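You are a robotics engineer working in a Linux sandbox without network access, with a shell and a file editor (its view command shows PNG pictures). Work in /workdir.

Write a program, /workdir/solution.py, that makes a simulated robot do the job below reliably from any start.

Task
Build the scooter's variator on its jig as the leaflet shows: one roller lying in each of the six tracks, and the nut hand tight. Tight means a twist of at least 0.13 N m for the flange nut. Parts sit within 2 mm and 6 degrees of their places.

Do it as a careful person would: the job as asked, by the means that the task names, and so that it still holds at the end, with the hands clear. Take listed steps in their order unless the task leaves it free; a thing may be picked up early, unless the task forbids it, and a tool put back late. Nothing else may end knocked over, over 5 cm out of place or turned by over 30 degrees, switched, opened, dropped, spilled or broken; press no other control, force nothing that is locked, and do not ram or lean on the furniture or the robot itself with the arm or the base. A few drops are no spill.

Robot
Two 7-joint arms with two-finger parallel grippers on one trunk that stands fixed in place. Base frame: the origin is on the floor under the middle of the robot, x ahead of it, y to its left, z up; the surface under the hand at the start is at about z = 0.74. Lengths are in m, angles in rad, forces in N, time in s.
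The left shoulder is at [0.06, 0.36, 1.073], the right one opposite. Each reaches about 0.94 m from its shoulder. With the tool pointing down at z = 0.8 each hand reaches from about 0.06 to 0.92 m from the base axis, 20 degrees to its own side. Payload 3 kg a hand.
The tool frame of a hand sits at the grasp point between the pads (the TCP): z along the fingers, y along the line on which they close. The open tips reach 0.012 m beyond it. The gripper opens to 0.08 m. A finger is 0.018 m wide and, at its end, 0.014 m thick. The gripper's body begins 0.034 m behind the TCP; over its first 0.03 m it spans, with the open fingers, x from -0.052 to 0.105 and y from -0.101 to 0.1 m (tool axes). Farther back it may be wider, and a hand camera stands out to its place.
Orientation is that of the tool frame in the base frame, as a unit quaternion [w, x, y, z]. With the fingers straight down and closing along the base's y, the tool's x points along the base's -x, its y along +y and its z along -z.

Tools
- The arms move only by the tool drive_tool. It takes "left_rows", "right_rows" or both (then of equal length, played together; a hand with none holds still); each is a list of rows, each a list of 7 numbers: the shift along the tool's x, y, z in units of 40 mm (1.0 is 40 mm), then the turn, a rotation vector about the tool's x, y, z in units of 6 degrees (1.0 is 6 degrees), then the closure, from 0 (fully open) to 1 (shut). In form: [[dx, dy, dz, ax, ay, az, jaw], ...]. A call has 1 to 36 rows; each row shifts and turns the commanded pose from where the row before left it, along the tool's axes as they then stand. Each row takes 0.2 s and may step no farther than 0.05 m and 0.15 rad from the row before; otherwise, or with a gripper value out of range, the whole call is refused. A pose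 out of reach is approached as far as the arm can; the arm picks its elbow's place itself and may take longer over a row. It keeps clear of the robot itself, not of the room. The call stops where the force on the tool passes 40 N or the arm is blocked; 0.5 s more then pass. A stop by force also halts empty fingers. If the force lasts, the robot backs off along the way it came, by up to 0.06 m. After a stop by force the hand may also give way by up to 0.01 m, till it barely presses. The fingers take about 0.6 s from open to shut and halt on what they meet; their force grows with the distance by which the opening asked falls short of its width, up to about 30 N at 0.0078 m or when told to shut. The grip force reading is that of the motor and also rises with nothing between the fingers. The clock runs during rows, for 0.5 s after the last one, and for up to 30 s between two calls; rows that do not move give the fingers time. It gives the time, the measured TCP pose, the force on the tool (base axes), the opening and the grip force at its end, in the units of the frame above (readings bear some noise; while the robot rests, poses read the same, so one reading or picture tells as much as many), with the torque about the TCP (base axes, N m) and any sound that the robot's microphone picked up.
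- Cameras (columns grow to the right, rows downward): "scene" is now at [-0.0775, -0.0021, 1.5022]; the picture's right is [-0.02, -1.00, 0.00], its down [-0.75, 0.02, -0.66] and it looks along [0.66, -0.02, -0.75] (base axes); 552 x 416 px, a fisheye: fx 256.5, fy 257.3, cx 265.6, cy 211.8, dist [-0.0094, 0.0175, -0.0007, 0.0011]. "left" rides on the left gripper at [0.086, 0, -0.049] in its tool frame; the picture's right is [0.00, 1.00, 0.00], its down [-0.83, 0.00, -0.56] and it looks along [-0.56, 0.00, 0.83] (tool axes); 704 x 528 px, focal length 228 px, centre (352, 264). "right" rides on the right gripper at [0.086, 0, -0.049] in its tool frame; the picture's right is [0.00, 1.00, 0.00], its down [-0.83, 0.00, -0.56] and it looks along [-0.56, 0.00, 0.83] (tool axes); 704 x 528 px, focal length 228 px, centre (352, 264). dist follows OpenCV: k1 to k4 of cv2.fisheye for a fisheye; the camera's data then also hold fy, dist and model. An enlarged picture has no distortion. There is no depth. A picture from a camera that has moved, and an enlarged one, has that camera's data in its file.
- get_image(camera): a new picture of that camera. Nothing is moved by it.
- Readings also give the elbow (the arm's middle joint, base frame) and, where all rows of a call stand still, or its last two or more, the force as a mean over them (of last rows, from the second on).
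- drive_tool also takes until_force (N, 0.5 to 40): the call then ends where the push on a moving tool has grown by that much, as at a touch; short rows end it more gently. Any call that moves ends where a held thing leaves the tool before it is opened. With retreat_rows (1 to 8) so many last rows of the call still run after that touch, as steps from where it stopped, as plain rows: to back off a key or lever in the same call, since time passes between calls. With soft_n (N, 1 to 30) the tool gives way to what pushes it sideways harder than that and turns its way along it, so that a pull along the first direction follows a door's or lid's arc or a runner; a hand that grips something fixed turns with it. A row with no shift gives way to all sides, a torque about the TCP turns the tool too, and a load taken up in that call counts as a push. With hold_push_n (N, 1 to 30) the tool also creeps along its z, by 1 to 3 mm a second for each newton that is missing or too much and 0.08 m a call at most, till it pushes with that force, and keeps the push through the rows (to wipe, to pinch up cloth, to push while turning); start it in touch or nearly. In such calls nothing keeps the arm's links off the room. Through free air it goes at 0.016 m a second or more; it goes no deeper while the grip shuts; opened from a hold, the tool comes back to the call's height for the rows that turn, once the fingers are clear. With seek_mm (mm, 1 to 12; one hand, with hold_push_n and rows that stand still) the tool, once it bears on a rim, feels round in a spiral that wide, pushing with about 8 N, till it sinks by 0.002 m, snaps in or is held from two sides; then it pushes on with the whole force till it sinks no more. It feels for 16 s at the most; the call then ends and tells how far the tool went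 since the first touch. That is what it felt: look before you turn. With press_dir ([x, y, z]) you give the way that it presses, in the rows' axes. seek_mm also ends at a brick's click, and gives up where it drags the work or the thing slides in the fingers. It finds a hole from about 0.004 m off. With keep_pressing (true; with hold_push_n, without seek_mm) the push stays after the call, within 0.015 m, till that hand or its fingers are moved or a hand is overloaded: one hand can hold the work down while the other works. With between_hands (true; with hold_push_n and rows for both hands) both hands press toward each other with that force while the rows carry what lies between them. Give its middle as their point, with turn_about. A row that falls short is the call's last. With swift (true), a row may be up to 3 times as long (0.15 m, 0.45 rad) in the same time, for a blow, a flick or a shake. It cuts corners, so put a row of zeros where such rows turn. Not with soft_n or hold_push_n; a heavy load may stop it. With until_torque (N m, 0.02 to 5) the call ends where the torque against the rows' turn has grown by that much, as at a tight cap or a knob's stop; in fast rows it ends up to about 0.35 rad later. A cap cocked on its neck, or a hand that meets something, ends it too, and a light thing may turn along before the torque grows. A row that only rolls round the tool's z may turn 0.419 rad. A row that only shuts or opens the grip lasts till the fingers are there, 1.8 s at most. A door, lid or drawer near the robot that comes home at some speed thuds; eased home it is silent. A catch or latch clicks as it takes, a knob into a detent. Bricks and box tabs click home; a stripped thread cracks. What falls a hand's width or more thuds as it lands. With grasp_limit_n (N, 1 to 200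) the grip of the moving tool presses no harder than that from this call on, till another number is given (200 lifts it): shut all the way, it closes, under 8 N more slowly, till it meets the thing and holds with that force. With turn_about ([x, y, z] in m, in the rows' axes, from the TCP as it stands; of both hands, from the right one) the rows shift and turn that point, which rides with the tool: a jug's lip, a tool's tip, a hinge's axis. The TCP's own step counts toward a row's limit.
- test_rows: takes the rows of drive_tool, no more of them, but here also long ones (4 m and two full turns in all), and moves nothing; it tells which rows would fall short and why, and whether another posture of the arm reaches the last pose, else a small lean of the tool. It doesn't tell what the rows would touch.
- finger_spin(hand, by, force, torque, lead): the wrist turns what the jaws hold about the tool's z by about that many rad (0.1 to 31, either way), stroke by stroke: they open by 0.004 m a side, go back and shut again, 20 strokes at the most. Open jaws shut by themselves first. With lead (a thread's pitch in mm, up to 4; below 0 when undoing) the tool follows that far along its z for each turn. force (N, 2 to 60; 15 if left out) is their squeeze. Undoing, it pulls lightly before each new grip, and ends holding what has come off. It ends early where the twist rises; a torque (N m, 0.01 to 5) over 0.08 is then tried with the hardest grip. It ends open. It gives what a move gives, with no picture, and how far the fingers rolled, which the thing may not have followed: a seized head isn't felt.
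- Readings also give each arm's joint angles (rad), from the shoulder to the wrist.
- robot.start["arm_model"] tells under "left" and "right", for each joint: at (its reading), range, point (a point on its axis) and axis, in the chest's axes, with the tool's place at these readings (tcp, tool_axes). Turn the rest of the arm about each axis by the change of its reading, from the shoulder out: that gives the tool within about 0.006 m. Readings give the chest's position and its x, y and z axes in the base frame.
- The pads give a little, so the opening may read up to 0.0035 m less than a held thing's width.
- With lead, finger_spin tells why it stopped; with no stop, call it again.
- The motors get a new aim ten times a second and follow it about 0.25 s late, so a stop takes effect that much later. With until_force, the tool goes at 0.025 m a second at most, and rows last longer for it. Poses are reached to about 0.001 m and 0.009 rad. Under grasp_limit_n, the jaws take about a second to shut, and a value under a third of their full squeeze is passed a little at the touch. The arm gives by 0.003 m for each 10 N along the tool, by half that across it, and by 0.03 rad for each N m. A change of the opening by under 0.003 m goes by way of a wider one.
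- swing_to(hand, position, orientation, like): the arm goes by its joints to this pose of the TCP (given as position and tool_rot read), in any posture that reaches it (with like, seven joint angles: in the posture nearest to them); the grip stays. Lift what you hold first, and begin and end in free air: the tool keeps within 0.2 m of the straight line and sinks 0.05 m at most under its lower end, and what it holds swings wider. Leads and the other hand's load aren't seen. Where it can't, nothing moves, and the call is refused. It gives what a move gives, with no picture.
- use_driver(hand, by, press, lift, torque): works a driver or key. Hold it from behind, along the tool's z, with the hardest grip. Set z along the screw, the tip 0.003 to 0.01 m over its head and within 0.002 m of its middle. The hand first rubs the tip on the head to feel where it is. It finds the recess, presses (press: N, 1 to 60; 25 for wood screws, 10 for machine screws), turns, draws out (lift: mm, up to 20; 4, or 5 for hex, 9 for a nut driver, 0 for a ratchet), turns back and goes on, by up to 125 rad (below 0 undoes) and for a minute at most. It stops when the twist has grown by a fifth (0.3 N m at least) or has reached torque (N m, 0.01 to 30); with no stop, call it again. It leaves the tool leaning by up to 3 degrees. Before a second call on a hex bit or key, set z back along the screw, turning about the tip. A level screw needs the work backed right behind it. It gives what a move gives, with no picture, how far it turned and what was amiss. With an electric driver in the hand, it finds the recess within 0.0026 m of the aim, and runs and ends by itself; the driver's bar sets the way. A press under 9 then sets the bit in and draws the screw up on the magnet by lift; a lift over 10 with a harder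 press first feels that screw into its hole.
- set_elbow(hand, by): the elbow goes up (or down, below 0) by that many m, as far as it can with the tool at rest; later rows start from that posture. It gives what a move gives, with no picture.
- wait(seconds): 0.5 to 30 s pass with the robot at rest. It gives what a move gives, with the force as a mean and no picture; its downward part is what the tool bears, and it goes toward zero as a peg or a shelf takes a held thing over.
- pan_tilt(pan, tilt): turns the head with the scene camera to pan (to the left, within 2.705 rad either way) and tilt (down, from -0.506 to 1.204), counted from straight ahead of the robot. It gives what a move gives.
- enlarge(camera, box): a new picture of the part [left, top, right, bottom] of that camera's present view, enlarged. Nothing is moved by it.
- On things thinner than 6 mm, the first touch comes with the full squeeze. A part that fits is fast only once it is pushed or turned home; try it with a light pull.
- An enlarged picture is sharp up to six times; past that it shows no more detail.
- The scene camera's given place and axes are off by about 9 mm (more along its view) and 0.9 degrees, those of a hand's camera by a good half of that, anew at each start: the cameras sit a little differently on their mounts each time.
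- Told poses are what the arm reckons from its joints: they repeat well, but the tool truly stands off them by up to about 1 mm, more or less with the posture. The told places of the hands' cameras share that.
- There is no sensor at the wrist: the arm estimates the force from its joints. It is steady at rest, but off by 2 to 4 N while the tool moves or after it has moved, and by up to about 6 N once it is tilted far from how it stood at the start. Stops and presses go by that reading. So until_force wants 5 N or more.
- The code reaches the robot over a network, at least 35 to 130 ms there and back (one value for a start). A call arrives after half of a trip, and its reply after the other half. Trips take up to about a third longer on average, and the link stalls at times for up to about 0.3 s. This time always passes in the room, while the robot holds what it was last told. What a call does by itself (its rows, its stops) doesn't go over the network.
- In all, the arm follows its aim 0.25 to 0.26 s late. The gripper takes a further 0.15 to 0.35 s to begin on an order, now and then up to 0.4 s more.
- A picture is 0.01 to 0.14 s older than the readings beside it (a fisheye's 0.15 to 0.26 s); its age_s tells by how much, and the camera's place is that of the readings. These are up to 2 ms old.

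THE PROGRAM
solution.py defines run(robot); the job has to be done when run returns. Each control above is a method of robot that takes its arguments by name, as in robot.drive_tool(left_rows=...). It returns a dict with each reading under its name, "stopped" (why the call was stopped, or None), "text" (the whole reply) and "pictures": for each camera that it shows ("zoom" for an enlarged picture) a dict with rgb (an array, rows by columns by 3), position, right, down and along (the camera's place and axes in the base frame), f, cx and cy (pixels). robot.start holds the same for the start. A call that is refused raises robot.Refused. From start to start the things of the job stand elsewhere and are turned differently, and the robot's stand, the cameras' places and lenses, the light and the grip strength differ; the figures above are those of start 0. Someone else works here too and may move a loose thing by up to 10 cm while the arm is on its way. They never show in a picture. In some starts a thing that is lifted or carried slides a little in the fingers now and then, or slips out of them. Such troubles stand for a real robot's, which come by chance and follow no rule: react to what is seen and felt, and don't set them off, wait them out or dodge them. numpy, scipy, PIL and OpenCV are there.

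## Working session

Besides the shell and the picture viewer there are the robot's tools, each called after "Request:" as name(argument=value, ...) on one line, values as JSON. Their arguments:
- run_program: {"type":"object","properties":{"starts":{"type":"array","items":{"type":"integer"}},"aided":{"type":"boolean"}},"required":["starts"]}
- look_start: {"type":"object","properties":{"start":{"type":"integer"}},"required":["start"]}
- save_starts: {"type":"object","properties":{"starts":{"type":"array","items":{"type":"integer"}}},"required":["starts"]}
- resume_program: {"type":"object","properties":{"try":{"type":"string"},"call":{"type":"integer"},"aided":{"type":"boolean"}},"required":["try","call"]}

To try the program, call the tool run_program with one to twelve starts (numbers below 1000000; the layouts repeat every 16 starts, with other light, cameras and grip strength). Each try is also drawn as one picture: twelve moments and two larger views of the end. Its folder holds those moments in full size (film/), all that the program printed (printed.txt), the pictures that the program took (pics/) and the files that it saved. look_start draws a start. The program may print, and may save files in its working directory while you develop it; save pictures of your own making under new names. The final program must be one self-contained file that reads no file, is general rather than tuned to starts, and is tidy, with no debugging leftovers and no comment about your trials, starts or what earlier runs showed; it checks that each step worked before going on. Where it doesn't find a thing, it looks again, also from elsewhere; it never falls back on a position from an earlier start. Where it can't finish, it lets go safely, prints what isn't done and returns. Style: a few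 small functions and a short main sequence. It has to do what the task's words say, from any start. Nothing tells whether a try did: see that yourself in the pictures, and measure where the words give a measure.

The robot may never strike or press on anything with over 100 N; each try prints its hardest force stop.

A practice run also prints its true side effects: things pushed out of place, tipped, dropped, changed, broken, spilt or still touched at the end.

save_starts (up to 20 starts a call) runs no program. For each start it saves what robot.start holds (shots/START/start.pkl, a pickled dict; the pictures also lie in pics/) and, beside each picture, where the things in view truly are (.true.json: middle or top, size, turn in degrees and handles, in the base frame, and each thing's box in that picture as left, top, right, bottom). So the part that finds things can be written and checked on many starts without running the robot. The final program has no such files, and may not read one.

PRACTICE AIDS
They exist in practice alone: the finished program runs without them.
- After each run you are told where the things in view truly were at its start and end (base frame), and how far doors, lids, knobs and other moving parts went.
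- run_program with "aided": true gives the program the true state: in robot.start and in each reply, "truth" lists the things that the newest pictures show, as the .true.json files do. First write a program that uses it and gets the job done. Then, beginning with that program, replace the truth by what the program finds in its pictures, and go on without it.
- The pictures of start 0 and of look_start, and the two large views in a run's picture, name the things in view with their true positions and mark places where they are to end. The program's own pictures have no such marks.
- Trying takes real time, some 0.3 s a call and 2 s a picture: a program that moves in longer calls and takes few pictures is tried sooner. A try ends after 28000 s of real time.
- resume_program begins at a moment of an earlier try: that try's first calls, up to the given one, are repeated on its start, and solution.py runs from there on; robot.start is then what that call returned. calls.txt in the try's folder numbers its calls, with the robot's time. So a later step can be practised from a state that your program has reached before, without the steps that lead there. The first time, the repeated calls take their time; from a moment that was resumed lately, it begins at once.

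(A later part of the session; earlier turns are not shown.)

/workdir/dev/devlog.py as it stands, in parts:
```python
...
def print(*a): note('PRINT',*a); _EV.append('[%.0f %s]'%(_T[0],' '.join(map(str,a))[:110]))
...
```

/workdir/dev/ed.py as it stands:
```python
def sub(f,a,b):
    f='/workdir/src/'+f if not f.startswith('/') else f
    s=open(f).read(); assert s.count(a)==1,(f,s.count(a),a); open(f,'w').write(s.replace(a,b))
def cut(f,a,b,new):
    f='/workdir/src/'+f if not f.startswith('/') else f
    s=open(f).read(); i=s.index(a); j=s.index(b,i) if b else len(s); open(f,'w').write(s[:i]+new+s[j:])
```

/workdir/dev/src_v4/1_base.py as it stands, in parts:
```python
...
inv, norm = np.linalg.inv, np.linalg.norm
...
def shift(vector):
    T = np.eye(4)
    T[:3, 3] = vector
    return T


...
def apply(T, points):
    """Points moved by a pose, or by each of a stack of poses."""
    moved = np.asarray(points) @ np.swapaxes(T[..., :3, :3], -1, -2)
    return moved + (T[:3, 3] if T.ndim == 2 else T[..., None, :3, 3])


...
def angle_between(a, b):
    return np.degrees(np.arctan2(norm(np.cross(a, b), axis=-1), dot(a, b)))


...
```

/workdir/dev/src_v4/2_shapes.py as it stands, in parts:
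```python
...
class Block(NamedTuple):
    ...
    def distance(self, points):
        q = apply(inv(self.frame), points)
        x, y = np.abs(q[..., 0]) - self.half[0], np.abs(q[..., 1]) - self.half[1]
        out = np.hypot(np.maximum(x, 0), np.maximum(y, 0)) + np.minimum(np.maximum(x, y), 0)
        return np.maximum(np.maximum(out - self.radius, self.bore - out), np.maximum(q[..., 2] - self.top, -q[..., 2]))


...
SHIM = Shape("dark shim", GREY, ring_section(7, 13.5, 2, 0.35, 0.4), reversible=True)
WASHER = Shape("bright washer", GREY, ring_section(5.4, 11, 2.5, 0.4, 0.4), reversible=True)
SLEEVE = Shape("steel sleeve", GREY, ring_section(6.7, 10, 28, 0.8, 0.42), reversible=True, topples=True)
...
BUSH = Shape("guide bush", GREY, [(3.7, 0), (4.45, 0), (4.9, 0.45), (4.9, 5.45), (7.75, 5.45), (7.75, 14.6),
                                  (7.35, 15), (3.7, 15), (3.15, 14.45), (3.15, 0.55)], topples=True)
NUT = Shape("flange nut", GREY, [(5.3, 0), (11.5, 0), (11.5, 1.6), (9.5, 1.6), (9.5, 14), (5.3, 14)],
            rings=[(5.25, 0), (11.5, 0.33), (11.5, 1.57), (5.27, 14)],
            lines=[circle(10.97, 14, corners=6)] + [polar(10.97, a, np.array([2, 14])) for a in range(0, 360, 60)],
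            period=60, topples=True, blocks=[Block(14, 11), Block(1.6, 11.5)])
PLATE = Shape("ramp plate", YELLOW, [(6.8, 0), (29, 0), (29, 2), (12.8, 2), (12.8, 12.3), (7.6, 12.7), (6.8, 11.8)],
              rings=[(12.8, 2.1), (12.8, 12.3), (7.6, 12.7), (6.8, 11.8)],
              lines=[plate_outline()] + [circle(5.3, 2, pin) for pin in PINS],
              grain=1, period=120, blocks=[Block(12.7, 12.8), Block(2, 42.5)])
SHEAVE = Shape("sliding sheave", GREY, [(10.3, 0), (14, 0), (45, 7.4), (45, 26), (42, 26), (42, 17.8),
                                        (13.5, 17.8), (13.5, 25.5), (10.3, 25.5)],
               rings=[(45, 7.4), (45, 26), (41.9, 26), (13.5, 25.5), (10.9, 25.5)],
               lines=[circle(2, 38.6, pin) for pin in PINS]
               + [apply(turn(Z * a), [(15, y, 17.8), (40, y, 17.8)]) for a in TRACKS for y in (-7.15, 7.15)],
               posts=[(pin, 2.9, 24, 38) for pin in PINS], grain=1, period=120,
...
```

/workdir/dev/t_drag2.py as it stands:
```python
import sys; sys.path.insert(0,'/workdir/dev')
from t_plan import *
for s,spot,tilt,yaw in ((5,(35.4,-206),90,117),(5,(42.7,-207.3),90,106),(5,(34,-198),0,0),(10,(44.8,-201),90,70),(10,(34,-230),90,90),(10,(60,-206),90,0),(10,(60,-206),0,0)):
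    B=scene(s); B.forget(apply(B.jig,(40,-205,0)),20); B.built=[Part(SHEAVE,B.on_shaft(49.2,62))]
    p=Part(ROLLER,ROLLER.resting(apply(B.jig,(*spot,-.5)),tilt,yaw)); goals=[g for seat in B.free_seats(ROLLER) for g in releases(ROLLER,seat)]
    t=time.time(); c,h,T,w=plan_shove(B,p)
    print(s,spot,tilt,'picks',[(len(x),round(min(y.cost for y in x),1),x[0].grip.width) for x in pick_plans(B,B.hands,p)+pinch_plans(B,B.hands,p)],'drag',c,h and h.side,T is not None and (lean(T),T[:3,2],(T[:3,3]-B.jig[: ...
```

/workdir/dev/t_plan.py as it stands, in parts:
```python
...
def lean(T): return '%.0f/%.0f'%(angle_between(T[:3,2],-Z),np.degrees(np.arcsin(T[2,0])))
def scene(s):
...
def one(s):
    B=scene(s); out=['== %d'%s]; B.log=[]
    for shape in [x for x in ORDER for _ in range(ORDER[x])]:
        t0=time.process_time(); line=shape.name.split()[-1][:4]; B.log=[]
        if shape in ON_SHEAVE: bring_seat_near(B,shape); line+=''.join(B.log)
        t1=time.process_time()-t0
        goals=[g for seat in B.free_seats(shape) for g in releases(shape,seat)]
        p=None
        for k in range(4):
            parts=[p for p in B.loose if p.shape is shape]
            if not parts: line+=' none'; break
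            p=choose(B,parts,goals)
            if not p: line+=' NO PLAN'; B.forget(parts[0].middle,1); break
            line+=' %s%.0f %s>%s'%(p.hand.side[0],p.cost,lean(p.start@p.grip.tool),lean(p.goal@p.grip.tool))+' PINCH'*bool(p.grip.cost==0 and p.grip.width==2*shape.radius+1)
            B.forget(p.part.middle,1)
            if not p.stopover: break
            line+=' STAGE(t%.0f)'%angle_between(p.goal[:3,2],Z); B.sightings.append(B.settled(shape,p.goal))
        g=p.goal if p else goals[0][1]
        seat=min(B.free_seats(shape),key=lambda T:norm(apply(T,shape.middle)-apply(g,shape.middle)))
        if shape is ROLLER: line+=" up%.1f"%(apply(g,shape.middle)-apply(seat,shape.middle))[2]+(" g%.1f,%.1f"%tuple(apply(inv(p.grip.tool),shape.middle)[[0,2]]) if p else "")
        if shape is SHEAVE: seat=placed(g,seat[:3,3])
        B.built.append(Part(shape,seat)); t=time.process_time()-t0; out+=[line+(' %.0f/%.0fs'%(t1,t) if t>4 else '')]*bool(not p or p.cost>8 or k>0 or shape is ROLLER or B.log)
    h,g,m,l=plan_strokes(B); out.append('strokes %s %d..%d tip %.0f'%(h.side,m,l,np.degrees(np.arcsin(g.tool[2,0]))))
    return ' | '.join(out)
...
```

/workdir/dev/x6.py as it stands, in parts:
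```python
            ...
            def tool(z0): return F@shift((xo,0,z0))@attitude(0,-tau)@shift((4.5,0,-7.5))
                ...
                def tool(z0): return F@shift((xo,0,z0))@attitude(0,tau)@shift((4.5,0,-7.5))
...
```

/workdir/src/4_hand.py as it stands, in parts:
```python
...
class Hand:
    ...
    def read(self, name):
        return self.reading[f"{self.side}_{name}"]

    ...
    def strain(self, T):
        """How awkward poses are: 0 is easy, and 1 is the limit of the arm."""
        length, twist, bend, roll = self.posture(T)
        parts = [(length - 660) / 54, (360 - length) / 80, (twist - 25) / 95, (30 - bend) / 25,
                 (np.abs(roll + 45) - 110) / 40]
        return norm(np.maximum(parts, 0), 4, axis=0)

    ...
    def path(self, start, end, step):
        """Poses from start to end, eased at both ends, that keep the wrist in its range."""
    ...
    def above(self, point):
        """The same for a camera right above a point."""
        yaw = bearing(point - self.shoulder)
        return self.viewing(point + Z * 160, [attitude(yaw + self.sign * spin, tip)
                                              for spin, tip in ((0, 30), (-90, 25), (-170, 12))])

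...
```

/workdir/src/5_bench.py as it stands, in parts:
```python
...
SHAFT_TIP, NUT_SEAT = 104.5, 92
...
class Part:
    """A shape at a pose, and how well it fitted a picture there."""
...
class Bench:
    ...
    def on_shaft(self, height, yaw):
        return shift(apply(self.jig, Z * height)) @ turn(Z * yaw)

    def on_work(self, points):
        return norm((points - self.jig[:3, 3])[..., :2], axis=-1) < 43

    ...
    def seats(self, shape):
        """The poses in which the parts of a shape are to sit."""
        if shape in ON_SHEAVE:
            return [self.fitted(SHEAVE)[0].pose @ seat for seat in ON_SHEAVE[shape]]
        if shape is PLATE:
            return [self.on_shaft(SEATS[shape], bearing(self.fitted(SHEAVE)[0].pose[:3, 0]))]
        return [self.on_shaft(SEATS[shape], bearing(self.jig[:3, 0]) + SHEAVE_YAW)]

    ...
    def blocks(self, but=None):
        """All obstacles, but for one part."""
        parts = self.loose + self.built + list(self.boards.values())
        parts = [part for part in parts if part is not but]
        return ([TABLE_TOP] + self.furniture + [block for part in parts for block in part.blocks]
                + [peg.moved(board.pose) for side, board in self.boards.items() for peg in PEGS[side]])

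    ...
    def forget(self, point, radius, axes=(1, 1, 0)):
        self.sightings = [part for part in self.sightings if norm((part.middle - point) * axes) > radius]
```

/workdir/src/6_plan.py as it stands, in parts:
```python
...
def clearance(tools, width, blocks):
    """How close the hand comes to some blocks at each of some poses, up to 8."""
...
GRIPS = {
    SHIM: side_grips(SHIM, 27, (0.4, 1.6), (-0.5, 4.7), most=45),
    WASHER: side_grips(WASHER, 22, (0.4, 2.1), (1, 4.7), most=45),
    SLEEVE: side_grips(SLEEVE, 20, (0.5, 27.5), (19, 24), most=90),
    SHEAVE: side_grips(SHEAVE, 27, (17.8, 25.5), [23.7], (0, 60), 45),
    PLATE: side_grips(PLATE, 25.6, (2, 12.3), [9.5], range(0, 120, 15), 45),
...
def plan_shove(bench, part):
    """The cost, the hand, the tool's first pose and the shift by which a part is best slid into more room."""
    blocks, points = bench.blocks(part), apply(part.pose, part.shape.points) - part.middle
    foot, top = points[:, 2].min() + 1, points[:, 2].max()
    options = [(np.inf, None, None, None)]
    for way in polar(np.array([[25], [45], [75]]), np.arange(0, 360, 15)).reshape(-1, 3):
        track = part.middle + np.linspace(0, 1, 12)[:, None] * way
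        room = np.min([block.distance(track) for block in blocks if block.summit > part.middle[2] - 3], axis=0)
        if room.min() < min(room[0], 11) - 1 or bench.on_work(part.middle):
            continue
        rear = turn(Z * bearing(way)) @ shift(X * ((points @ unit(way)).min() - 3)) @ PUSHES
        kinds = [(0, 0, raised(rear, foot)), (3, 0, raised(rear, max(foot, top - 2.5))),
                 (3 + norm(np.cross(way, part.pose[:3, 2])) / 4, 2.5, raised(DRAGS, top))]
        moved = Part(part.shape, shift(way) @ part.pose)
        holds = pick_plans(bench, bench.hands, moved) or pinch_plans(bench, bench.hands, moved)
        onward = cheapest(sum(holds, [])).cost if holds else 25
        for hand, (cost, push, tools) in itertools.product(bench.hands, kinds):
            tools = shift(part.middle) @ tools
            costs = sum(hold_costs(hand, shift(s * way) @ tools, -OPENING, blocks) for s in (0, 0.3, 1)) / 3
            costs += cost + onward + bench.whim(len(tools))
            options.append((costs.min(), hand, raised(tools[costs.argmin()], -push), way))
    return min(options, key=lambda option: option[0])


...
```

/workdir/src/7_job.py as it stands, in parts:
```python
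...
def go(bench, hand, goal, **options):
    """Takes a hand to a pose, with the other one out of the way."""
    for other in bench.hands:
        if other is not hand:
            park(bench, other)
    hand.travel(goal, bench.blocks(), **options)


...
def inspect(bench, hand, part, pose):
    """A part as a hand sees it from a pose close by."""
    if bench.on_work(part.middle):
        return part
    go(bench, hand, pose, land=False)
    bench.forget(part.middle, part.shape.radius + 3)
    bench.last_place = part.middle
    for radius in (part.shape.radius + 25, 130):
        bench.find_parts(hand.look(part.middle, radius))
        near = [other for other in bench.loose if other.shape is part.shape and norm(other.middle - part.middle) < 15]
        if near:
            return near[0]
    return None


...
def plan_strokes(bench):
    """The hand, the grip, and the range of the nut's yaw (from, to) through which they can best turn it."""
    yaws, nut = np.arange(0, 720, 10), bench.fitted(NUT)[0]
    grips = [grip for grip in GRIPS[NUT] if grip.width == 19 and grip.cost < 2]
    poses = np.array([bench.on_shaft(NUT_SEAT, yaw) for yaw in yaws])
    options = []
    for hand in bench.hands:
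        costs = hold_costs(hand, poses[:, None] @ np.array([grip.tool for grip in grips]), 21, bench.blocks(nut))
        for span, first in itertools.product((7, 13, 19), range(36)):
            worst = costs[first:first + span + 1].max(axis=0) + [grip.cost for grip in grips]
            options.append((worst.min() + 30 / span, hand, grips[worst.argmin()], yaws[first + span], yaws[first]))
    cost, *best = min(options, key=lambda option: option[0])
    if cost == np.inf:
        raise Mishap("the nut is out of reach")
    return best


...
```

```bash
cd /workdir; grep -E "SHOVE|shove|PICK|CHOOSE|inspect r|PRINT|feel<pick|set_gap<pick" runs/034_start101/log.txt | grep -v look | cut -c1-200; echo; grep -E "SHOVE|shove|PICK|CHOOSE|inspect r|PRINT|feel<pick|set_gap<pick" runs/035_start106/log.txt | grep -v look | cut -c1-200
```

```text
 189.3 c10   CHOOSE cpu 0.18 None
 195.8 c11       r travel<inspect<shove 21 [ 737.  -162.7  833.1] err [-0.29  0.58 -0.3 ] 0.3 gap 59.8 F [-2.4  1.4  0.1] Mz 0.08 st 0.05 q 7 -35 60 -60 m-62  
 195.8 c12   inspect roller 0.72 [ 751.98 -221.88  748.39] ax[-0.44  0.9   0.  ] yaw 116.4 moved [0.34 0.77 0.41]
 195.8 c12   CHOOSE cpu 0.19 None
 195.8 c12   SHOVE 4.01 19.64 [21.65 12.5   0.  ] lean 45 tip 45
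 203.8 c13       r travel<shove<fetch 11 [ 724.3 -224.4  798.7] err [-0.3  -0.12 -0.1 ] 0.1 gap 0.0 F [-1.3  1.3  0.6] Mz -0.11 st 0.42 q -4 -62 49 -52 m-51  
 206.0 c14       r feel<shove<fetch 8 [ 724.7 -225.   768.5] err [ 0.1  -0.72 -0.3 ] 0.1 gap 0.0 F [-1.2  1.7  0.7] Mz 0.03 st 0.43 q -4 -63 47 -51 m-49  
 208.4 c15       r shove<fetch<build_in 9 [ 745.2 -212.6  770.9] err [-1.05 -0.82  2.1 ] 0.3 gap 0.0 F [-8.7  0.4  5.8] Mz -0.13 st 0.41 q -4 -61 50 -54 m-52  
 210.0 c16       r move<shove<fetch 5 [ 744.5 -213.8  808.9] err [ 0.85 -0.52  0.1 ] 0.1 gap 0.0 F [-0.3  4.  -3. ] Mz -0.27 st 0.39 q -3 -60 51 -56 m-55  
 215.8 c19   CHOOSE cpu 13.74 ('right', np.float64(23.6), array([ 756.92, -212.07,  748.02]), True)
 235.4 c21   inspect roller 0.47 [ 766.03 -211.18  747.23] ax[0.03 0.99 0.12] yaw 88.2 moved [ 9.32  7.34 -0.02]
 235.4 c21   PICK roller right cost 5.95 w 16 lean 23 tip 23 -> lean 30 tip 30 goal [577.68  29.66 748.5 ] ax[-0.5   0.87  0.  ] yaw 147.4 held [-0.91  0.    9.57] gz 8.5
 242.7 c23       r feel<pick<pick 8 [ 766.4 -201.2  766.9] err [0.06 0.58 9.71] 0.3 gap 23.4 F [-0.7  1.4  1.1] Mz -0.03 st 0.23 q 5 -30 63 -55 m-57 STOP stopped in row 8 (right hand): the force on th
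 242.7 c23   PRINT Setback: something is in the way of the fingers at the roller.
 257.9 c30   CHOOSE cpu 0.19 None
 261.7 c31       r travel<inspect<shove 9 [ 742.8 -160.8  833.5] err [-0.3  -0.38  0.05] 0.4 gap 59.8 F [-0.3  0.6 -1.1] Mz -0.21 st 0.04 q 6 -34 60 -61 m-63  
 261.7 c32   inspect roller 0.69 [ 757.99 -219.51  748.36] ax[-0.45  0.9  -0.  ] yaw -63.5 moved [0.41 0.25 0.32]
 261.7 c32   CHOOSE cpu 12.60 ('right', np.float64(24.4), array([ 755.09, -213.69,  748.36]), True)
 261.7 c32   CHOOSE cpu 16.06 ('right', np.float64(24.4), array([ 755.09, -213.69,  748.36]), True)
 293.4 c34   inspect roller 0.48 [ 763.83 -222.06  747.65] ax[0.05 1.   0.05] yaw 87.1 moved [ 9.07 -1.89 -0.36]
 293.4 c34   CHOOSE cpu 0.16 None
 296.9 c35       r travel<inspect<shove 10 [ 752.5 -162.1  833.4] err [-0.34 -0.11 -0.01] 0.2 gap 59.8 F [-0.5  1.4 -0.2] Mz -0.13 st 0.04 q 6 -34 61 -61 m-64  
 296.9 c36   inspect roller 0.73 [ 757.88 -219.44  748.53] ax[-0.45  0.9  -0.01] yaw -63.5 moved [-9.17  1.95  0.49]
 296.9 c36   CHOOSE cpu 12.96 ('right', np.float64(24.4), array([ 754.99, -213.62,  748.48]), True)
 296.9 c36   CHOOSE cpu 13.43 ('right', np.float64(24.2), array([ 754.99, -213.62,  748.48]), True)
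 326.0 c38   inspect roller 0.37 [ 758.2  -219.68  747.95] ax[-0.45  0.89 -0.  ] yaw -63.2 moved [ 0.28 -0.26 -0.54]
 326.0 c38   CHOOSE cpu 0.15 None
 329.1 c39       r travel<inspect<shove 8 [ 743.  -160.5  833.6] err [-0.69 -0.14  0.24] 0.2 gap 59.8 F [ 0.2  0.5 -1.8] Mz -0.06 st 0.05 q 6 -34 60 -61 m-63  
 329.1 c40   inspect roller 0.67 [ 757.99 -219.4   748.27] ax[-0.45  0.9  -0.  ] yaw -63.5 moved [-0.18  0.3   0.32]
 329.1 c40   CHOOSE cpu 12.22 ('right', np.float64(24.4), array([ 755.09, -213.58,  748.26]), True)
 329.1 c40   CHOOSE cpu 16.11 ('right', np.float64(24.7), array([ 755.09, -213.58,  748.26]), True)
 360.4 c42   inspect roller 0.48 [ 763.23 -222.22  747.66] ax[0.05 1.   0.05] yaw 87.0 moved [ 8.48 -2.16 -0.26]
 360.4 c42   CHOOSE cpu 0.17 None
 363.9 c43       r travel<inspect<shove 10 [ 751.9 -162.5  832.2] err [-0.35 -0.35 -1.21] 0.3 gap 59.8 F [-1.2  0.8 -0.8] Mz -0.12 st 0.04 q 6 -34 61 -62 m-64  
 363.9 c44   inspect roller 0.75 [ 758.28 -219.42  748.06] ax[-0.45  0.9  -0.  ] yaw -63.5 moved [-8.18  2.14  0.03]
 363.9 c44   CHOOSE cpu 0.17 None
 363.9 c44   SHOVE 3.95 13.19 [43.47 11.65  0.  ] lean 45 tip 45
 371.4 c45       r travel<shove<fetch 9 [ 728.6 -215.4  798.4] err [-0.38 -0.03 -0.04] 0.2 gap 0.0 F [-1.7  3.   0.1] Mz -0.05 st 0.29 q -4 -50 61 -51 m-50  
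 373.6 c46       r feel<shove<fetch 8 [ 729.  -215.3  768.5] err [0.02 0.07 0.06] 0.2 gap 0.0 F [-1.5  2.2 -1. ] Mz -0.15 st 0.30 q -4 -50 60 -50 m-48  
 377.4 c47       r shove<fetch<build_in 16 [ 770.6 -202.   770.6] err [-1.85  1.72  2.16] 0.2 gap 0.0 F [-8.2  3.3  5.9] Mz -0.08 st 0.29 q -3 -47 65 -55 m-54  
 378.9 c48       r move<shove<fetch 5 [ 769.6 -204.9  808.5] err [ 0.05 -0.4   0.06] 0.2 gap 0.0 F [-0.6  1.4 -0.7] Mz -0.25 st 0.26 q -3 -47 66 -56 m-55  
 378.9 c48   PRINT Setback: the roller could not be brought into a good grip.
 394.5 c55   CHOOSE cpu 15.81 ('right', np.float64(13.0), array([ 772.78, -207.5 ,  748.01]), True)
 414.1 c57   inspect roller 0.65 [ 776.37 -212.68  748.05] ax[-0.45  0.89 -0.  ] yaw -63.5 moved [0.69 0.64 0.03]
 414.1 c57   PICK roller right cost 6.17 w 16 lean 15 tip 15 -> lean 15 tip 15 goal [553.8   38.56 748.5 ] ax[ 0.87 -0.5   0.  ] yaw -30.0 held [2.41 0.   8.15] gz 8.5
 420.8 c59       r feel<pick<pick 8 [ 772.1 -202.6  755.4] err [0.61 0.28 0.08] 0.4 gap 23.1 F [0.8 0.4 0.6] Mz -0.05 st 0.00 q 7 -29 44 -82 m-86  
 421.9 c60       r set_gap<pick<pick 1 [ 772.1 -202.6  755.3] err [ 0.61  0.28 -0.02] 0.4 gap 15.0 F [0.7 0.3 0.2] Mz 0.00 st 0.00 q 7 -29 44 -82 m-86  
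 442.6 c73   CHOOSE cpu 4.01 ('right', np.float64(3.6), array([559.43,  35.31, 748.  ]), False)
 451.3 c75   inspect roller 0.67 [566.03  33.77 748.13] ax[-0.87  0.49  0.  ] yaw 150.4 moved [0.95 1.67 0.16]
 451.3 c75   PICK roller right cost 4.96 w 13 lean 0 tip -0 -> lean 15 tip 15 goal [696.49   6.91 812.3 ] ax[-0.47 -0.88  0.  ] yaw -28.2 held [-12.2   0.   13.6] gz 72.3
 455.7 c77       r feel<pick<pick 7 [555.2  26.4 761.9] err [0.8  0.05 0.1 ] 0.3 gap 20.3 F [-1.   1.3  1.6] Mz 0.07 st 0.00 q 10 -12 32 -15 m-23  
 456.9 c78       r set_gap<pick<pick 1 [555.2  26.1 761.7] err [ 0.8  -0.25 -0.1 ] 0.3 gap 11.9 F [-1.   1.7  1.6] Mz 0.02 st 0.00 q 10 -12 32 -15 m-23  

 240.4 c9    CHOOSE cpu 0.13 None
 249.2 c10       r travel<inspect<shove 33 [ 790.3 -306.4  840.8] err [-0.15 -0.12  0.02] 0.2 gap 59.6 F [-1.3 -0.6  0.4] Mz 0.02 st 0.28 q 23 -31 36 -150 m-166  
 249.2 c11   inspect roller 0.53 [ 857.57 -317.91  748.16] ax[0.35 0.94 0.01] yaw 69.4 moved [0.95 0.14 0.33]
 249.2 c11   CHOOSE cpu 0.11 None
 249.2 c11   SHOVE 2.10 9.72 [11.65 43.47  0.  ] lean 30 tip 30
 255.0 c12       r travel<shove<fetch 11 [ 865.7 -304.7  799.1] err [-0.21  0.23  0.39] 0.2 gap 0.0 F [ 1.1  0.6 -1.4] Mz -0.07 st 0.16 q 3 -42 28 -112 m-113  
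 257.2 c13       r feel<shove<fetch 8 [ 866.3 -304.6  770.1] err [0.39 0.33 1.39] 0.2 gap 0.0 F [ 0.  -0.9  2. ] Mz -0.03 st 0.21 q 2 -42 27 -111 m-111  
 260.8 c14       r shove<fetch<build_in 15 [ 876.8 -261.4  768.2] err [-0.76  0.06 -0.51] 0.2 gap 0.0 F [ 0.  -1.5 -1.8] Mz -0.09 st 0.43 q 3 -41 31 -111 m-112  
 262.4 c15       r move<shove<fetch 5 [ 876.5 -263.6  807.8] err [-0.28  0.76 -0.91] 0.2 gap 0.0 F [-0.3 -0.9 -0.5] Mz -0.17 st 0.28 q 4 -41 33 -112 m-113  
 269.1 c18   CHOOSE cpu 3.23 ('right', np.float64(24.5), array([ 862.87, -297.68,  746.43]), True)
 277.0 c20   inspect roller 0.60 [ 863.17 -297.27  740.25] ax[-0. -0.  1.] yaw -3.4 moved [0.29 0.39 0.32]
 277.0 c20   PICK roller right cost 13.24 w 16 lean 20 tip -20 -> lean 52 tip 52 goal [678.08 -40.48 747.88] ax[-0.48  0.82  0.31] yaw 120.0 held [-3.21  0.   11.04] gz 9.9
 281.6 c22       r feel<pick<pick 8 [ 856.4 -295.8  755.9] err [-0.31 -0.63 -0.13] 0.1 gap 22.7 F [-1.3 -1.1  0. ] Mz 0.01 st 0.16 q -9 -1 27 29 m37  
 282.8 c23       r set_gap<pick<pick 1 [ 856.4 -295.8  756. ] err [-0.31 -0.63 -0.03] 0.1 gap 14.9 F [-1.4 -1.   0. ] Mz -0.04 st 0.16 q -9 -1 27 29 m37  
 303.8 c35   CHOOSE cpu 2.71 ('right', np.float64(4.2), array([674.98, -35.13, 748.  ]), False)
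 311.5 c37   inspect roller 0.73 [676.76 -36.93 748.28] ax[-0.49  0.87 -0.  ] yaw -60.5 moved [-1.43  3.85  0.26]
 311.5 c37   PICK roller right cost 4.22 w 13 lean 0 tip -0 -> lean 15 tip 15 goal [796.31 -94.58 811.99] ax[-0.47 -0.88  0.  ] yaw -28.2 held [-12.2   0.   13.6] gz 72.0
 315.7 c39       r feel<pick<pick 7 [663.6 -37.4 761.7] err [ 0.68 -0.14 -0.16] 0.4 gap 20.2 F [-3.  -1.2  1. ] Mz 0.10 st 0.00 q -2 2 39 -2 m-1  
 316.9 c40       r set_gap<pick<pick 1 [663.5 -37.5 761.6] err [ 0.58 -0.24 -0.26] 0.4 gap 11.7 F [-2.7 -1.2  0.6] Mz 0.02 st 0.00 q -2 2 39 -2 m-1  
```

```bash
cd /workdir; python3 - <<'E'
import sys; sys.path.insert(0,'dev')
from ed import *
sub('7_job.py','''    """A part as a hand sees it from a pose close by."""
    if bench.on_work(part.middle):
        return part
    go(bench, hand, pose, land=False)
''','''    """A part as a hand sees it from a pose close by, or from above if the view from there is blocked."""
    if bench.on_work(part.middle):
        return part
    sight = np.linspace(part.corners, (pose @ hand.mount)[:3, 3], 40)[3:]
    hidden = np.any([block.distance(sight).min(axis=0) < 1 for block in bench.blocks(part)], axis=0)
    go(bench, hand, hand.above(part.middle) if hidden.mean() > 0.2 else pose, land=False)
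''')
sub('6_plan.py',"np.array([[25], [45], [75]])","np.array([[30], [50], [80]])")
sub('6_plan.py',"        moved = Part(part.shape, shift(way) @ part.pose)\n","        moved = Part(part.shape, shift(0.5 * way) @ part.pose)  # what rolls goes only half the way\n")
s=open('dev/t_plan.py').read().replace("if not p: line+=' NO PLAN'; B.forget(parts[0].middle,1); break","if not p: line+=' SHOVE %.0f'%plan_shove(B,parts[0])[0]; B.forget(parts[0].middle,1); break"); open('dev/t_plan.py','w').write(s)
E
export OMP_NUM_THREADS=1; python3 dev/t_drag2.py; time python3 dev/t_plan.py
```

```text
import 0.8489255905151367 {'dark shim': 60, 'bright washer': 70, 'steel sleeve': 170, 'sliding sheave': 44, 'ramp plate': 328, 'guide bush': 637, 'flange nut': 400, 'pin': 55, 'roller': 180}
5 (35.4, -206) 90 picks [] drag 26.661553188255365 right ('30/30', array([ 0.48, -0.13, -0.87]), array([  40., -198.,   28.])) [12.94 48.3   0.  ] 5.344864845275879
5 (42.7, -207.3) 90 picks [] drag inf None False None 4.9436469078063965
5 (34, -198) 0 picks [] drag 16.667751416578586 right ('15/15', array([ 0.18, -0.18, -0.97]), array([  44., -196.,   24.])) [ 7.76 28.98  0.  ] 5.60708475112915
10 (44.8, -201) 90 picks [] drag 9.204855397408936 right ('30/30', array([ 0.43, -0.25, -0.87]), array([  51., -194.,   28.])) [ 7.76 28.98  0.  ] 2.0694565773010254
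10 (34, -230) 90 picks [] drag inf None False None 1.5129621028900146
10 (60, -206) 90 picks [] drag inf None False None 3.1766412258148193
10 (60, -206) 0 picks [] drag inf None False None 3.111917734146118
import 0.7498984336853027 {'dark shim': 60, 'bright washer': 70, 'steel sleeve': 170, 'sliding sheave': 44, 'ramp plate': 328, 'guide bush': 637, 'flange nut': 400, 'pin': 55, 'roller': 180}
== 0 | roll l4 0/-0>15/15 up4.7 g-12.2,13.6 | roll r5 0/-0>15/15 up4.7 g-12.2,13.6 | roll r6 15/15>15/15 up4.7 g-12.2,13.6 | roll r6 15/15>15/15 up4.7 g-12.2,13.6 | roll r7 9/-0>15/-15 up4.7 g12.2,13.6 | roll r10 5/-0>0/-0 STAGE(t90) l7 0/-0>15/15 up4.7 g-12.2,13.6 1/5s | strokes right 510..320 tip -0
== 1 | roll r4 0/-0>15/15 up4.7 g-12.2,13.6 | roll r6 0/-0>15/-15 up4.7 g12.2,13.6 | roll r9 15/15>15/15 up4.7 g-12.2,13.6 | roll r23 30/-30>42/42 STAGE(t72) l6 0/-0>15/-15 up4.7 g12.2,13.6 1/8s | rollT60 SHOVE 4 up4.7 1/10s | roll l24 30/-30>42/42 STAGE(t72) l6 0/-0>15/-15 up4.7 g12.2,13.6 | bushT-60 r3 10/10>10/10 | strokes right 500..310 tip -0
== 2 | roll r4 1/-0>15/15 up4.7 g-12.2,13.6 1/4s | roll r5 2/-0>15/-15 up4.7 g12.2,13.6 | roll r6 1/-0>15/-15 up4.7 g12.2,13.6 | roll r7 15/15>15/15 up4.7 g-12.2,13.6 | rollT-45 r7 15/15>15/15 up4.7 g-12.2,13.6 | rollT-60 r10 1/1>0/0 STAGE(t90) r5 0/-0>15/15 up4.7 g-12.2,13.6 1/6s | nut l15 15/15>15/15 PINCH STAGE(t0) r1 0/-0>0/-0 | strokes right 500..310 tip -0
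== 3 | shea l9 20/20>20/20 | roll r6 0/-0>15/-15 up4.7 g12.2,13.6 | roll r8 1/-0>18/18 up4.3 g-12.2,13.6 | rollT-60 r6 1/-0>15/-15 up4.7 g12.2,13.6 | rollT-60 r7 1/-0>15/-15 up4.7 g12.2,13.6 | rollT-60 r8 9/-0>15/15 up4.7 g-12.2,13.6 | rollT-60 r8 15/15>15/15 up4.7 g-12.2,13.6 | bushT-60 r4 10/10>10/10 | bushT-60T-60 r4 10/10>10/10 | strokes right 420..350 tip -20
== 4 | roll l5 4/-0>15/-15 up4.7 g12.2,13.6 | roll l7 5/-0>15/15 up4.7 g-12.2,13.6 | rollT45 l8 15/-15>15/-15 up4.7 g12.2,13.6 | rollT60 r10 1/-1>0/0 STAGE(t90) l6 0/-0>15/-15 up4.7 g12.2,13.6 1/6s | rollT60 r11 2/-2>0/-0 STAGE(t90) l6 0/-0>15/-15 up4.7 g12.2,13.6 1/5s | rollT60 r9 0/-0>0/-0 STAGE(t90) l6 0/-0>15/-15 up4.7 g12.2,13.6 | bushT60 r32 11/-11>3/3 STAGE(t108) l21 30/-30>60/60 1/10s | bushT60T60 r43 45/45>27/-27 STAGE(t108) l22 30/30>60/-60 2/7s | strokes left 370..300 tip -20
== 5 | roll l4 0/-0>15/15 up4.7 g-12.2,13.6 | roll r4 1/-0>15/15 up4.7 g-12.2,13.6 | roll r6 1/-0>15/15 up4.7 g-12.2,13.6 | roll r6 15/15>15/15 up4.7 g-12.2,13.6 | roll r11 15/-15>15/15 up4.7 g-12.2,13.6 | roll SHOVE inf up4.7 1/7s | nut l20 2/-2>0/-0 STAGE(t90) r15 45/45>45/-45 | strokes right 510..320 tip -0
== 6 | shim l9 38/38>38/38 | slee l8 38/38>38/38 | shea l12 7/0>10/10 STAGE(t0) r5 10/10>10/10 | roll r4 0/-0>15/15 up4.7 g-12.2,13.6 | roll r6 0/-0>15/-15 up4.7 g12.2,13.6 | roll r7 0/-0>15/15 up4.7 g-12.2,13.6 | rollT45 r5 6/-0>15/15 up4.7 g-12.2,13.6 | rollT60 r5 1/-0>15/15 up4.7 g-12.2,13.6 | rollT60 r5 1/-0>15/15 up4.7 g-12.2,13.6 | plat r12 30/30>30/30 | bushT-60 r4 10/10>10/10 | strokes right 490..300 tip -0
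== 7 | roll l4 15/15>15/15 up4.7 g-12.2,13.6 | roll r4 15/15>15/15 up4.7 g-12.2,13.6 | roll r5 15/15>15/15 up4.7 g-12.2,13.6 | roll r6 4/-0>15/15 up4.7 g-12.2,13.6 | roll r7 15/15>15/-15 up4.7 g12.2,13.6 | roll l12 3/-0>0/-0 STAGE(t90) l4 15/15>15/15 up4.7 g-12.2,13.6 1/5s | strokes left 400..210 tip -0
== 8 | roll r4 15/15>15/15 up4.7 g-12.2,13.6 1/6s | roll r4 15/15>15/15 up4.7 g-12.2,13.6 1/4s | roll r5 17/15>15/15 up4.7 g-12.2,13.6 | roll r5 0/-0>15/15 up4.7 g-12.2,13.6 | roll r8 2/-0>15/-15 up4.7 g12.2,13.6 | roll r10 15/15>0/-0 STAGE(t90) r6 0/-0>15/-15 up4.7 g12.2,13.6 1/5s | strokes right 500..310 tip -0multiprocessing.pool.RemoteTraceback: 
"""
Traceback (most recent call last):
  File "/workdir/dev/t_plan.py", line 48, in one
    h,g,m,l=plan_strokes(B); out.append('strokes %s %d..%d tip %.0f'%(h.side,m,l,np.degrees(np.arcsin(g.tool[2,0]))))
            ~~~~~~~~~~~~^^^
  File "src", line 1524, in plan_strokes
util.Mishap: the nut is out of reach
"""

The above exception was the direct cause of the following exception:

Traceback (most recent call last):
  File "/workdir/dev/t_plan.py", line 51, in <module>
    for o in Pool(2).imap(one,[int(a) for a in sys.argv[1:]] or range(16)): print(o,flush=True)
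             ~~~~~~~~~~~~^^^^^^^^^^^^^^^^^^^^^^^^^^^^^^^^^^^^^^^^^^^^^^^^^
util.Mishap: the nut is out of reach

real	3m18.880s
user	6m20.685s
sys	0m11.404s
```

```bash
cd /workdir; sed -i 's/np.array(\[\[30\], \[50\], \[80\]\])/np.array([[24], [45], [80]])/' src/6_plan.py; cat > /tmp/d.py <<'E'
import sys; sys.path.insert(0,'/workdir/dev')
from t_plan import *
for s in (9,13,3,4):
    B=scene(s); B.sightings=[]
    for shape in (SHIM,SLEEVE,SHEAVE,PLATE): B.built.append(Part(shape,B.seats(shape)[0]))
    for T in B.seats(BUSH): B.built.append(Part(BUSH,T))
    B.built.append(Part(WASHER,B.seats(WASHER)[0])); nut=Part(NUT,B.seats(NUT)[0]); B.built.append(nut)
    yaws=np.arange(0,360,10); poses=np.array([B.on_shaft(NUT_SEAT,y) for y in yaws])
    print('==',s)
    for g in GRIPS[NUT]:
        if g.width!=19: continue
        tools=poses@g.tool
        for h in B.hands:
            st=h.strain(tools); room=clearance(tools,21,B.blocks(nut)); ok=(st<.88)&(room>.05)&(angle_between(tools[:,:3,2],-Z)<62)
            if (s in (9,13) and (st<.95).sum()>=7 and (room>0).any() and g.cost<3) and abs(np.degrees(np.arcsin(g.tool[2,0])))<40: print(h.side[0],lean(g.tool),'cost %.1f'%g.cost,apply(inv(g.tool),NUT.middle).round(1),'n',(st<.88).sum(),(st<.95).sum(),ok.sum(),'room',room[st<.95].min().round(1))
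E
python3 /tmp/d.py | head -120
```

```text
import 0.7562916278839111 {'dark shim': 60, 'bright washer': 70, 'steel sleeve': 170, 'sliding sheave': 44, 'ramp plate': 328, 'guide bush': 637, 'flange nut': 400, 'pin': 55, 'roller': 180}
== 9
r 38/-38 cost 2.2 [ 4.3  0.  10.5] n 7 8 7 room 3.3
r 38/-38 cost 1.4 [ 6.8  0.  10.5] n 7 8 7 room 4.8
r 38/-38 cost 2.5 [ 2.2  0.  12.9] n 8 8 8 room 3.8
l 38/-38 cost 2.5 [ 2.2  0.  12.9] n 6 7 6 room 3.8
r 38/-38 cost 2.1 [ 4.2  0.  12.9] n 8 8 8 room 5.0
r 38/-38 cost 2.0 [ 6.2  0.  12.9] n 7 8 7 room 5.5
r 38/-38 cost 2.1 [ 8.7  0.  12.9] n 7 8 7 room 5.5
== 13
r 30/30 cost 1.4 [-6.3  0.  10.7] n 6 7 6 room 4.8
r 30/30 cost 1.9 [-3.8  0.  10.7] n 6 7 6 room 3.5
r 30/30 cost 2.9 [-1.8  0.  10.7] n 6 7 6 room 2.5
r 30/30 cost 3.0 [ 0.2  0.  10.7] n 6 7 6 room 1.8
r 30/30 cost 2.1 [-7.8  0.  13.3] n 6 7 6 room 5.6
r 30/30 cost 2.0 [-5.3  0.  13.3] n 6 7 6 room 5.5
r 30/30 cost 2.0 [-3.3  0.  13.3] n 6 7 6 room 5.5
r 30/30 cost 2.1 [-1.3  0.  13.3] n 6 7 6 room 4.5
r 30/30 cost 2.5 [ 1.2  0.  13.3] n 7 7 7 room 3.3
r 38/38 cost 1.4 [-6.8  0.  10.5] n 7 8 7 room 4.8
r 38/38 cost 2.2 [-4.3  0.  10.5] n 7 8 7 room 3.3
r 38/38 cost 2.1 [-8.7  0.  12.9] n 7 8 7 room 5.5
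r 38/38 cost 2.0 [-6.2  0.  12.9] n 7 8 7 room 5.5
r 38/38 cost 2.1 [-4.2  0.  12.9] n 8 8 8 room 5.0
r 38/38 cost 2.5 [-2.2  0.  12.9] n 8 8 8 room 3.8
r 20/-20 cost 2.2 [-3.4  0.  10.6] n 9 10 9 room 3.3
r 20/-20 cost 1.7 [-0.9  0.  10.6] n 9 10 9 room 2.7
r 20/-20 cost 1.9 [ 1.1  0.  10.6] n 9 10 9 room 3.3
r 20/-20 cost 1.5 [ 3.1  0.  10.6] n 8 9 8 room 3.9
r 20/-20 cost 1.3 [ 5.6  0.  10.6] n 8 9 8 room 4.8
r 20/-20 cost 2.0 [-2.4  0.  13.4] n 9 10 9 room 4.7
r 20/-20 cost 1.6 [ 0.1  0.  13.4] n 9 10 9 room 5.5
r 20/-20 cost 1.7 [ 2.1  0.  13.4] n 9 10 9 room 5.6
r 20/-20 cost 1.8 [ 4.1  0.  13.4] n 8 9 8 room 5.5
r 20/-20 cost 2.0 [ 6.6  0.  13.4] n 8 9 8 room 5.6
r 30/-30 cost 3.0 [-0.2  0.  10.7] n 11 12 11 room 1.8
r 30/-30 cost 2.9 [ 1.8  0.  10.7] n 11 12 11 room 2.5
r 30/-30 cost 1.9 [ 3.8  0.  10.7] n 11 12 11 room 3.5
r 30/-30 cost 1.4 [ 6.3  0.  10.7] n 11 12 11 room 4.8
r 30/-30 cost 2.5 [-1.2  0.  13.3] n 12 12 12 room 3.3
r 30/-30 cost 2.1 [ 1.3  0.  13.3] n 11 12 11 room 4.5
r 30/-30 cost 2.0 [ 3.3  0.  13.3] n 11 12 11 room 5.5
r 30/-30 cost 2.0 [ 5.3  0.  13.3] n 11 12 11 room 5.5
r 30/-30 cost 2.1 [ 7.8  0.  13.3] n 11 12 11 room 5.6
r 38/-38 cost 2.2 [ 4.3  0.  10.5] n 11 12 11 room 3.3
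r 38/-38 cost 1.4 [ 6.8  0.  10.5] n 12 12 12 room 4.8
r 38/-38 cost 2.5 [ 2.2  0.  12.9] n 11 13 11 room 3.8
r 38/-38 cost 2.1 [ 4.2  0.  12.9] n 11 13 11 room 5.0
r 38/-38 cost 2.0 [ 6.2  0.  12.9] n 12 13 12 room 5.5
r 38/-38 cost 2.1 [ 8.7  0.  12.9] n 12 12 12 room 5.5
== 3
== 4
```

```bash
cd /workdir; python3 - <<'E'
import sys; sys.path.insert(0,'dev')
from ed import *
sub('7_job.py',"grip.width == 19 and grip.cost < 2]","grip.width == 19 and grip.cost < 3]")
sub('7_job.py',"itertools.product((7, 13, 19), range(36))","itertools.product((6, 7, 13, 19), range(36))")
E
export OMP_NUM_THREADS=1; time python3 dev/t_plan.py 9 10 11 12 13 14 15
```

```text
import 0.7172355651855469 {'dark shim': 60, 'bright washer': 70, 'steel sleeve': 170, 'sliding sheave': 44, 'ramp plate': 328, 'guide bush': 637, 'flange nut': 400, 'pin': 55, 'roller': 180}
== 9 | shim l8 38/38>38/38 | slee l8 38/38>38/38 | shea l14 38/38>38/38 | roll r16 1/-0>25/25 up7.6 g-12.2,13.6 0/27s | rollT45 r17 0/-0>25/25 up7.6 g-12.2,13.6 0/24s | rollT60 r17 1/-0>25/25 up7.6 g-12.2,13.6 0/18s | rollT60 r17 0/-0>25/25 up7.6 g-12.2,13.6 0/12s | rollT60 r18 15/15>25/25 up7.6 g-12.2,13.6 0/8s | rollT60 r33 30/30>30/30 PINCH STAGE(t90) r17 0/-0>25/25 up7.6 g-12.2,13.6 1/8s | plat l15 38/38>38/38 | bush r13 45/45>45/45 0/8s | bushT60T45 l8 30/30>30/30 | wash l9 38/38>38/38 | nut r8 30/30>30/30 | strokes right 420..350 tip -38
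== 10 | shea l11 0/-0>0/-0 STAGE(t0) r5 10/10>10/10 | roll r4 1/-0>15/15 up4.7 g-12.2,13.6 | roll r6 2/-0>15/-15 up4.7 g12.2,13.6 | roll r7 0/-0>15/15 up4.7 g-12.2,13.6 | rollT45 r7 30/30>15/15 up4.7 g-12.2,13.6 | rollT60 SHOVE 3 up4.7 1/11s | roll SHOVE 10 up4.7 | bushT60 r10 38/38>38/38 | strokes right 490..300 tip -0
== 11 | roll r4 6/-0>15/15 up4.7 g-12.2,13.6 1/6s | roll l4 9/-0>15/15 up4.7 g-12.2,13.6 1/5s | roll r4 15/15>15/15 up4.7 g-12.2,13.6 | roll r5 15/15>15/15 up4.7 g-12.2,13.6 | roll r9 30/30>15/15 up4.7 g-12.2,13.6 | roll r22 30/-30>42/42 STAGE(t72) r6 15/15>15/15 up4.7 g-12.2,13.6 | strokes right 500..310 tip -0
== 12 | slee l4 0/-0>0/-0 STAGE(t0) r1 10/10>10/10 | shea l10 0/-0>0/-0 STAGE(t0) r5 0/-0>0/-0 | roll r4 1/-0>15/15 up4.7 g-12.2,13.6 0/5s | roll r6 1/-0>18/18 up4.3 g-12.2,13.6 | roll r6 0/-0>15/-15 up4.7 g12.2,13.6 | rollT30 r5 3/-0>15/15 up4.7 g-12.2,13.6 | rollT60 r5 15/15>15/15 up4.7 g-12.2,13.6 | rollT60 r5 1/-0>15/15 up4.7 g-12.2,13.6 | plat r10 20/-20>20/-20 | bushT-60 r3 0/-0>0/-0 | strokes right 490..300 tip -0
== 13 | shim l34 0/0>0/-0 STAGE(t0) l37 0/-0>0/-0 STAGE(t0) l37 0/-0>0/-0 STAGE(t0) l37 0/-0>0/-0 STAGE(t0) | slee r15 46/46>45/-45 | shea l15 0/0>0/-0 STAGE(t0) r9 20/20>20/20 | roll r7 1/-0>18/-18 up4.3 g12.2,13.6 | roll r8 0/-0>18/18 up4.3 g-12.2,13.6 | rollT60 r8 4/-0>18/18 up4.3 g-12.2,13.6 | rollT60 r8 0/-0>18/18 up4.3 g-12.2,13.6 | rollT60 r10 15/15>18/18 up4.3 g-12.2,13.6 | rollT60 r14 45/45>18/18 up4.3 g-12.2,13.6 | plat l14 20/20>20/20 STAGE(t0) r6 30/30>30/30 | bushT-60 r6 10/10>10/10 | bushT-60T-60 r6 10/10>10/10 | nut l9 0/-0>0/-0 STAGE(t0) r5 20/20>20/20 | strokes right 410..340 tip -20
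== 14 | shea r9 20/20>20/20 | roll r4 15/15>15/15 up4.7 g-12.2,13.6 1/5s | roll r4 15/15>15/15 up4.7 g-12.2,13.6 | roll r5 16/15>15/15 up4.7 g-12.2,13.6 | roll r6 15/15>15/15 up4.7 g-12.2,13.6 | roll r21 30/30>17/16 PINCH STAGE(t90) r5 0/-0>15/15 up4.7 g-12.2,13.6 1/12s | roll r31 20/-20>52/52 STAGE(t72) r6 0/-0>15/-15 up4.7 g12.2,13.6 | strokes right 500..310 tip -0
== 15 | roll r4 1/-0>15/15 up4.7 g-12.2,13.6 | roll l5 2/-0>15/15 up4.7 g-12.2,13.6 | roll r6 1/-0>15/-15 up4.7 g12.2,13.6 | roll l9 15/-15>15/-15 up4.7 g12.2,13.6 | rollT60 r12 15/15>0/-0 STAGE(t90) l6 0/-0>15/-15 up4.7 g12.2,13.6 1/8s | rollT60 none up4.7 | strokes right 500..310 tip -0
real	2m43.637s
user	4m20.613s
sys	0m8.838s
```

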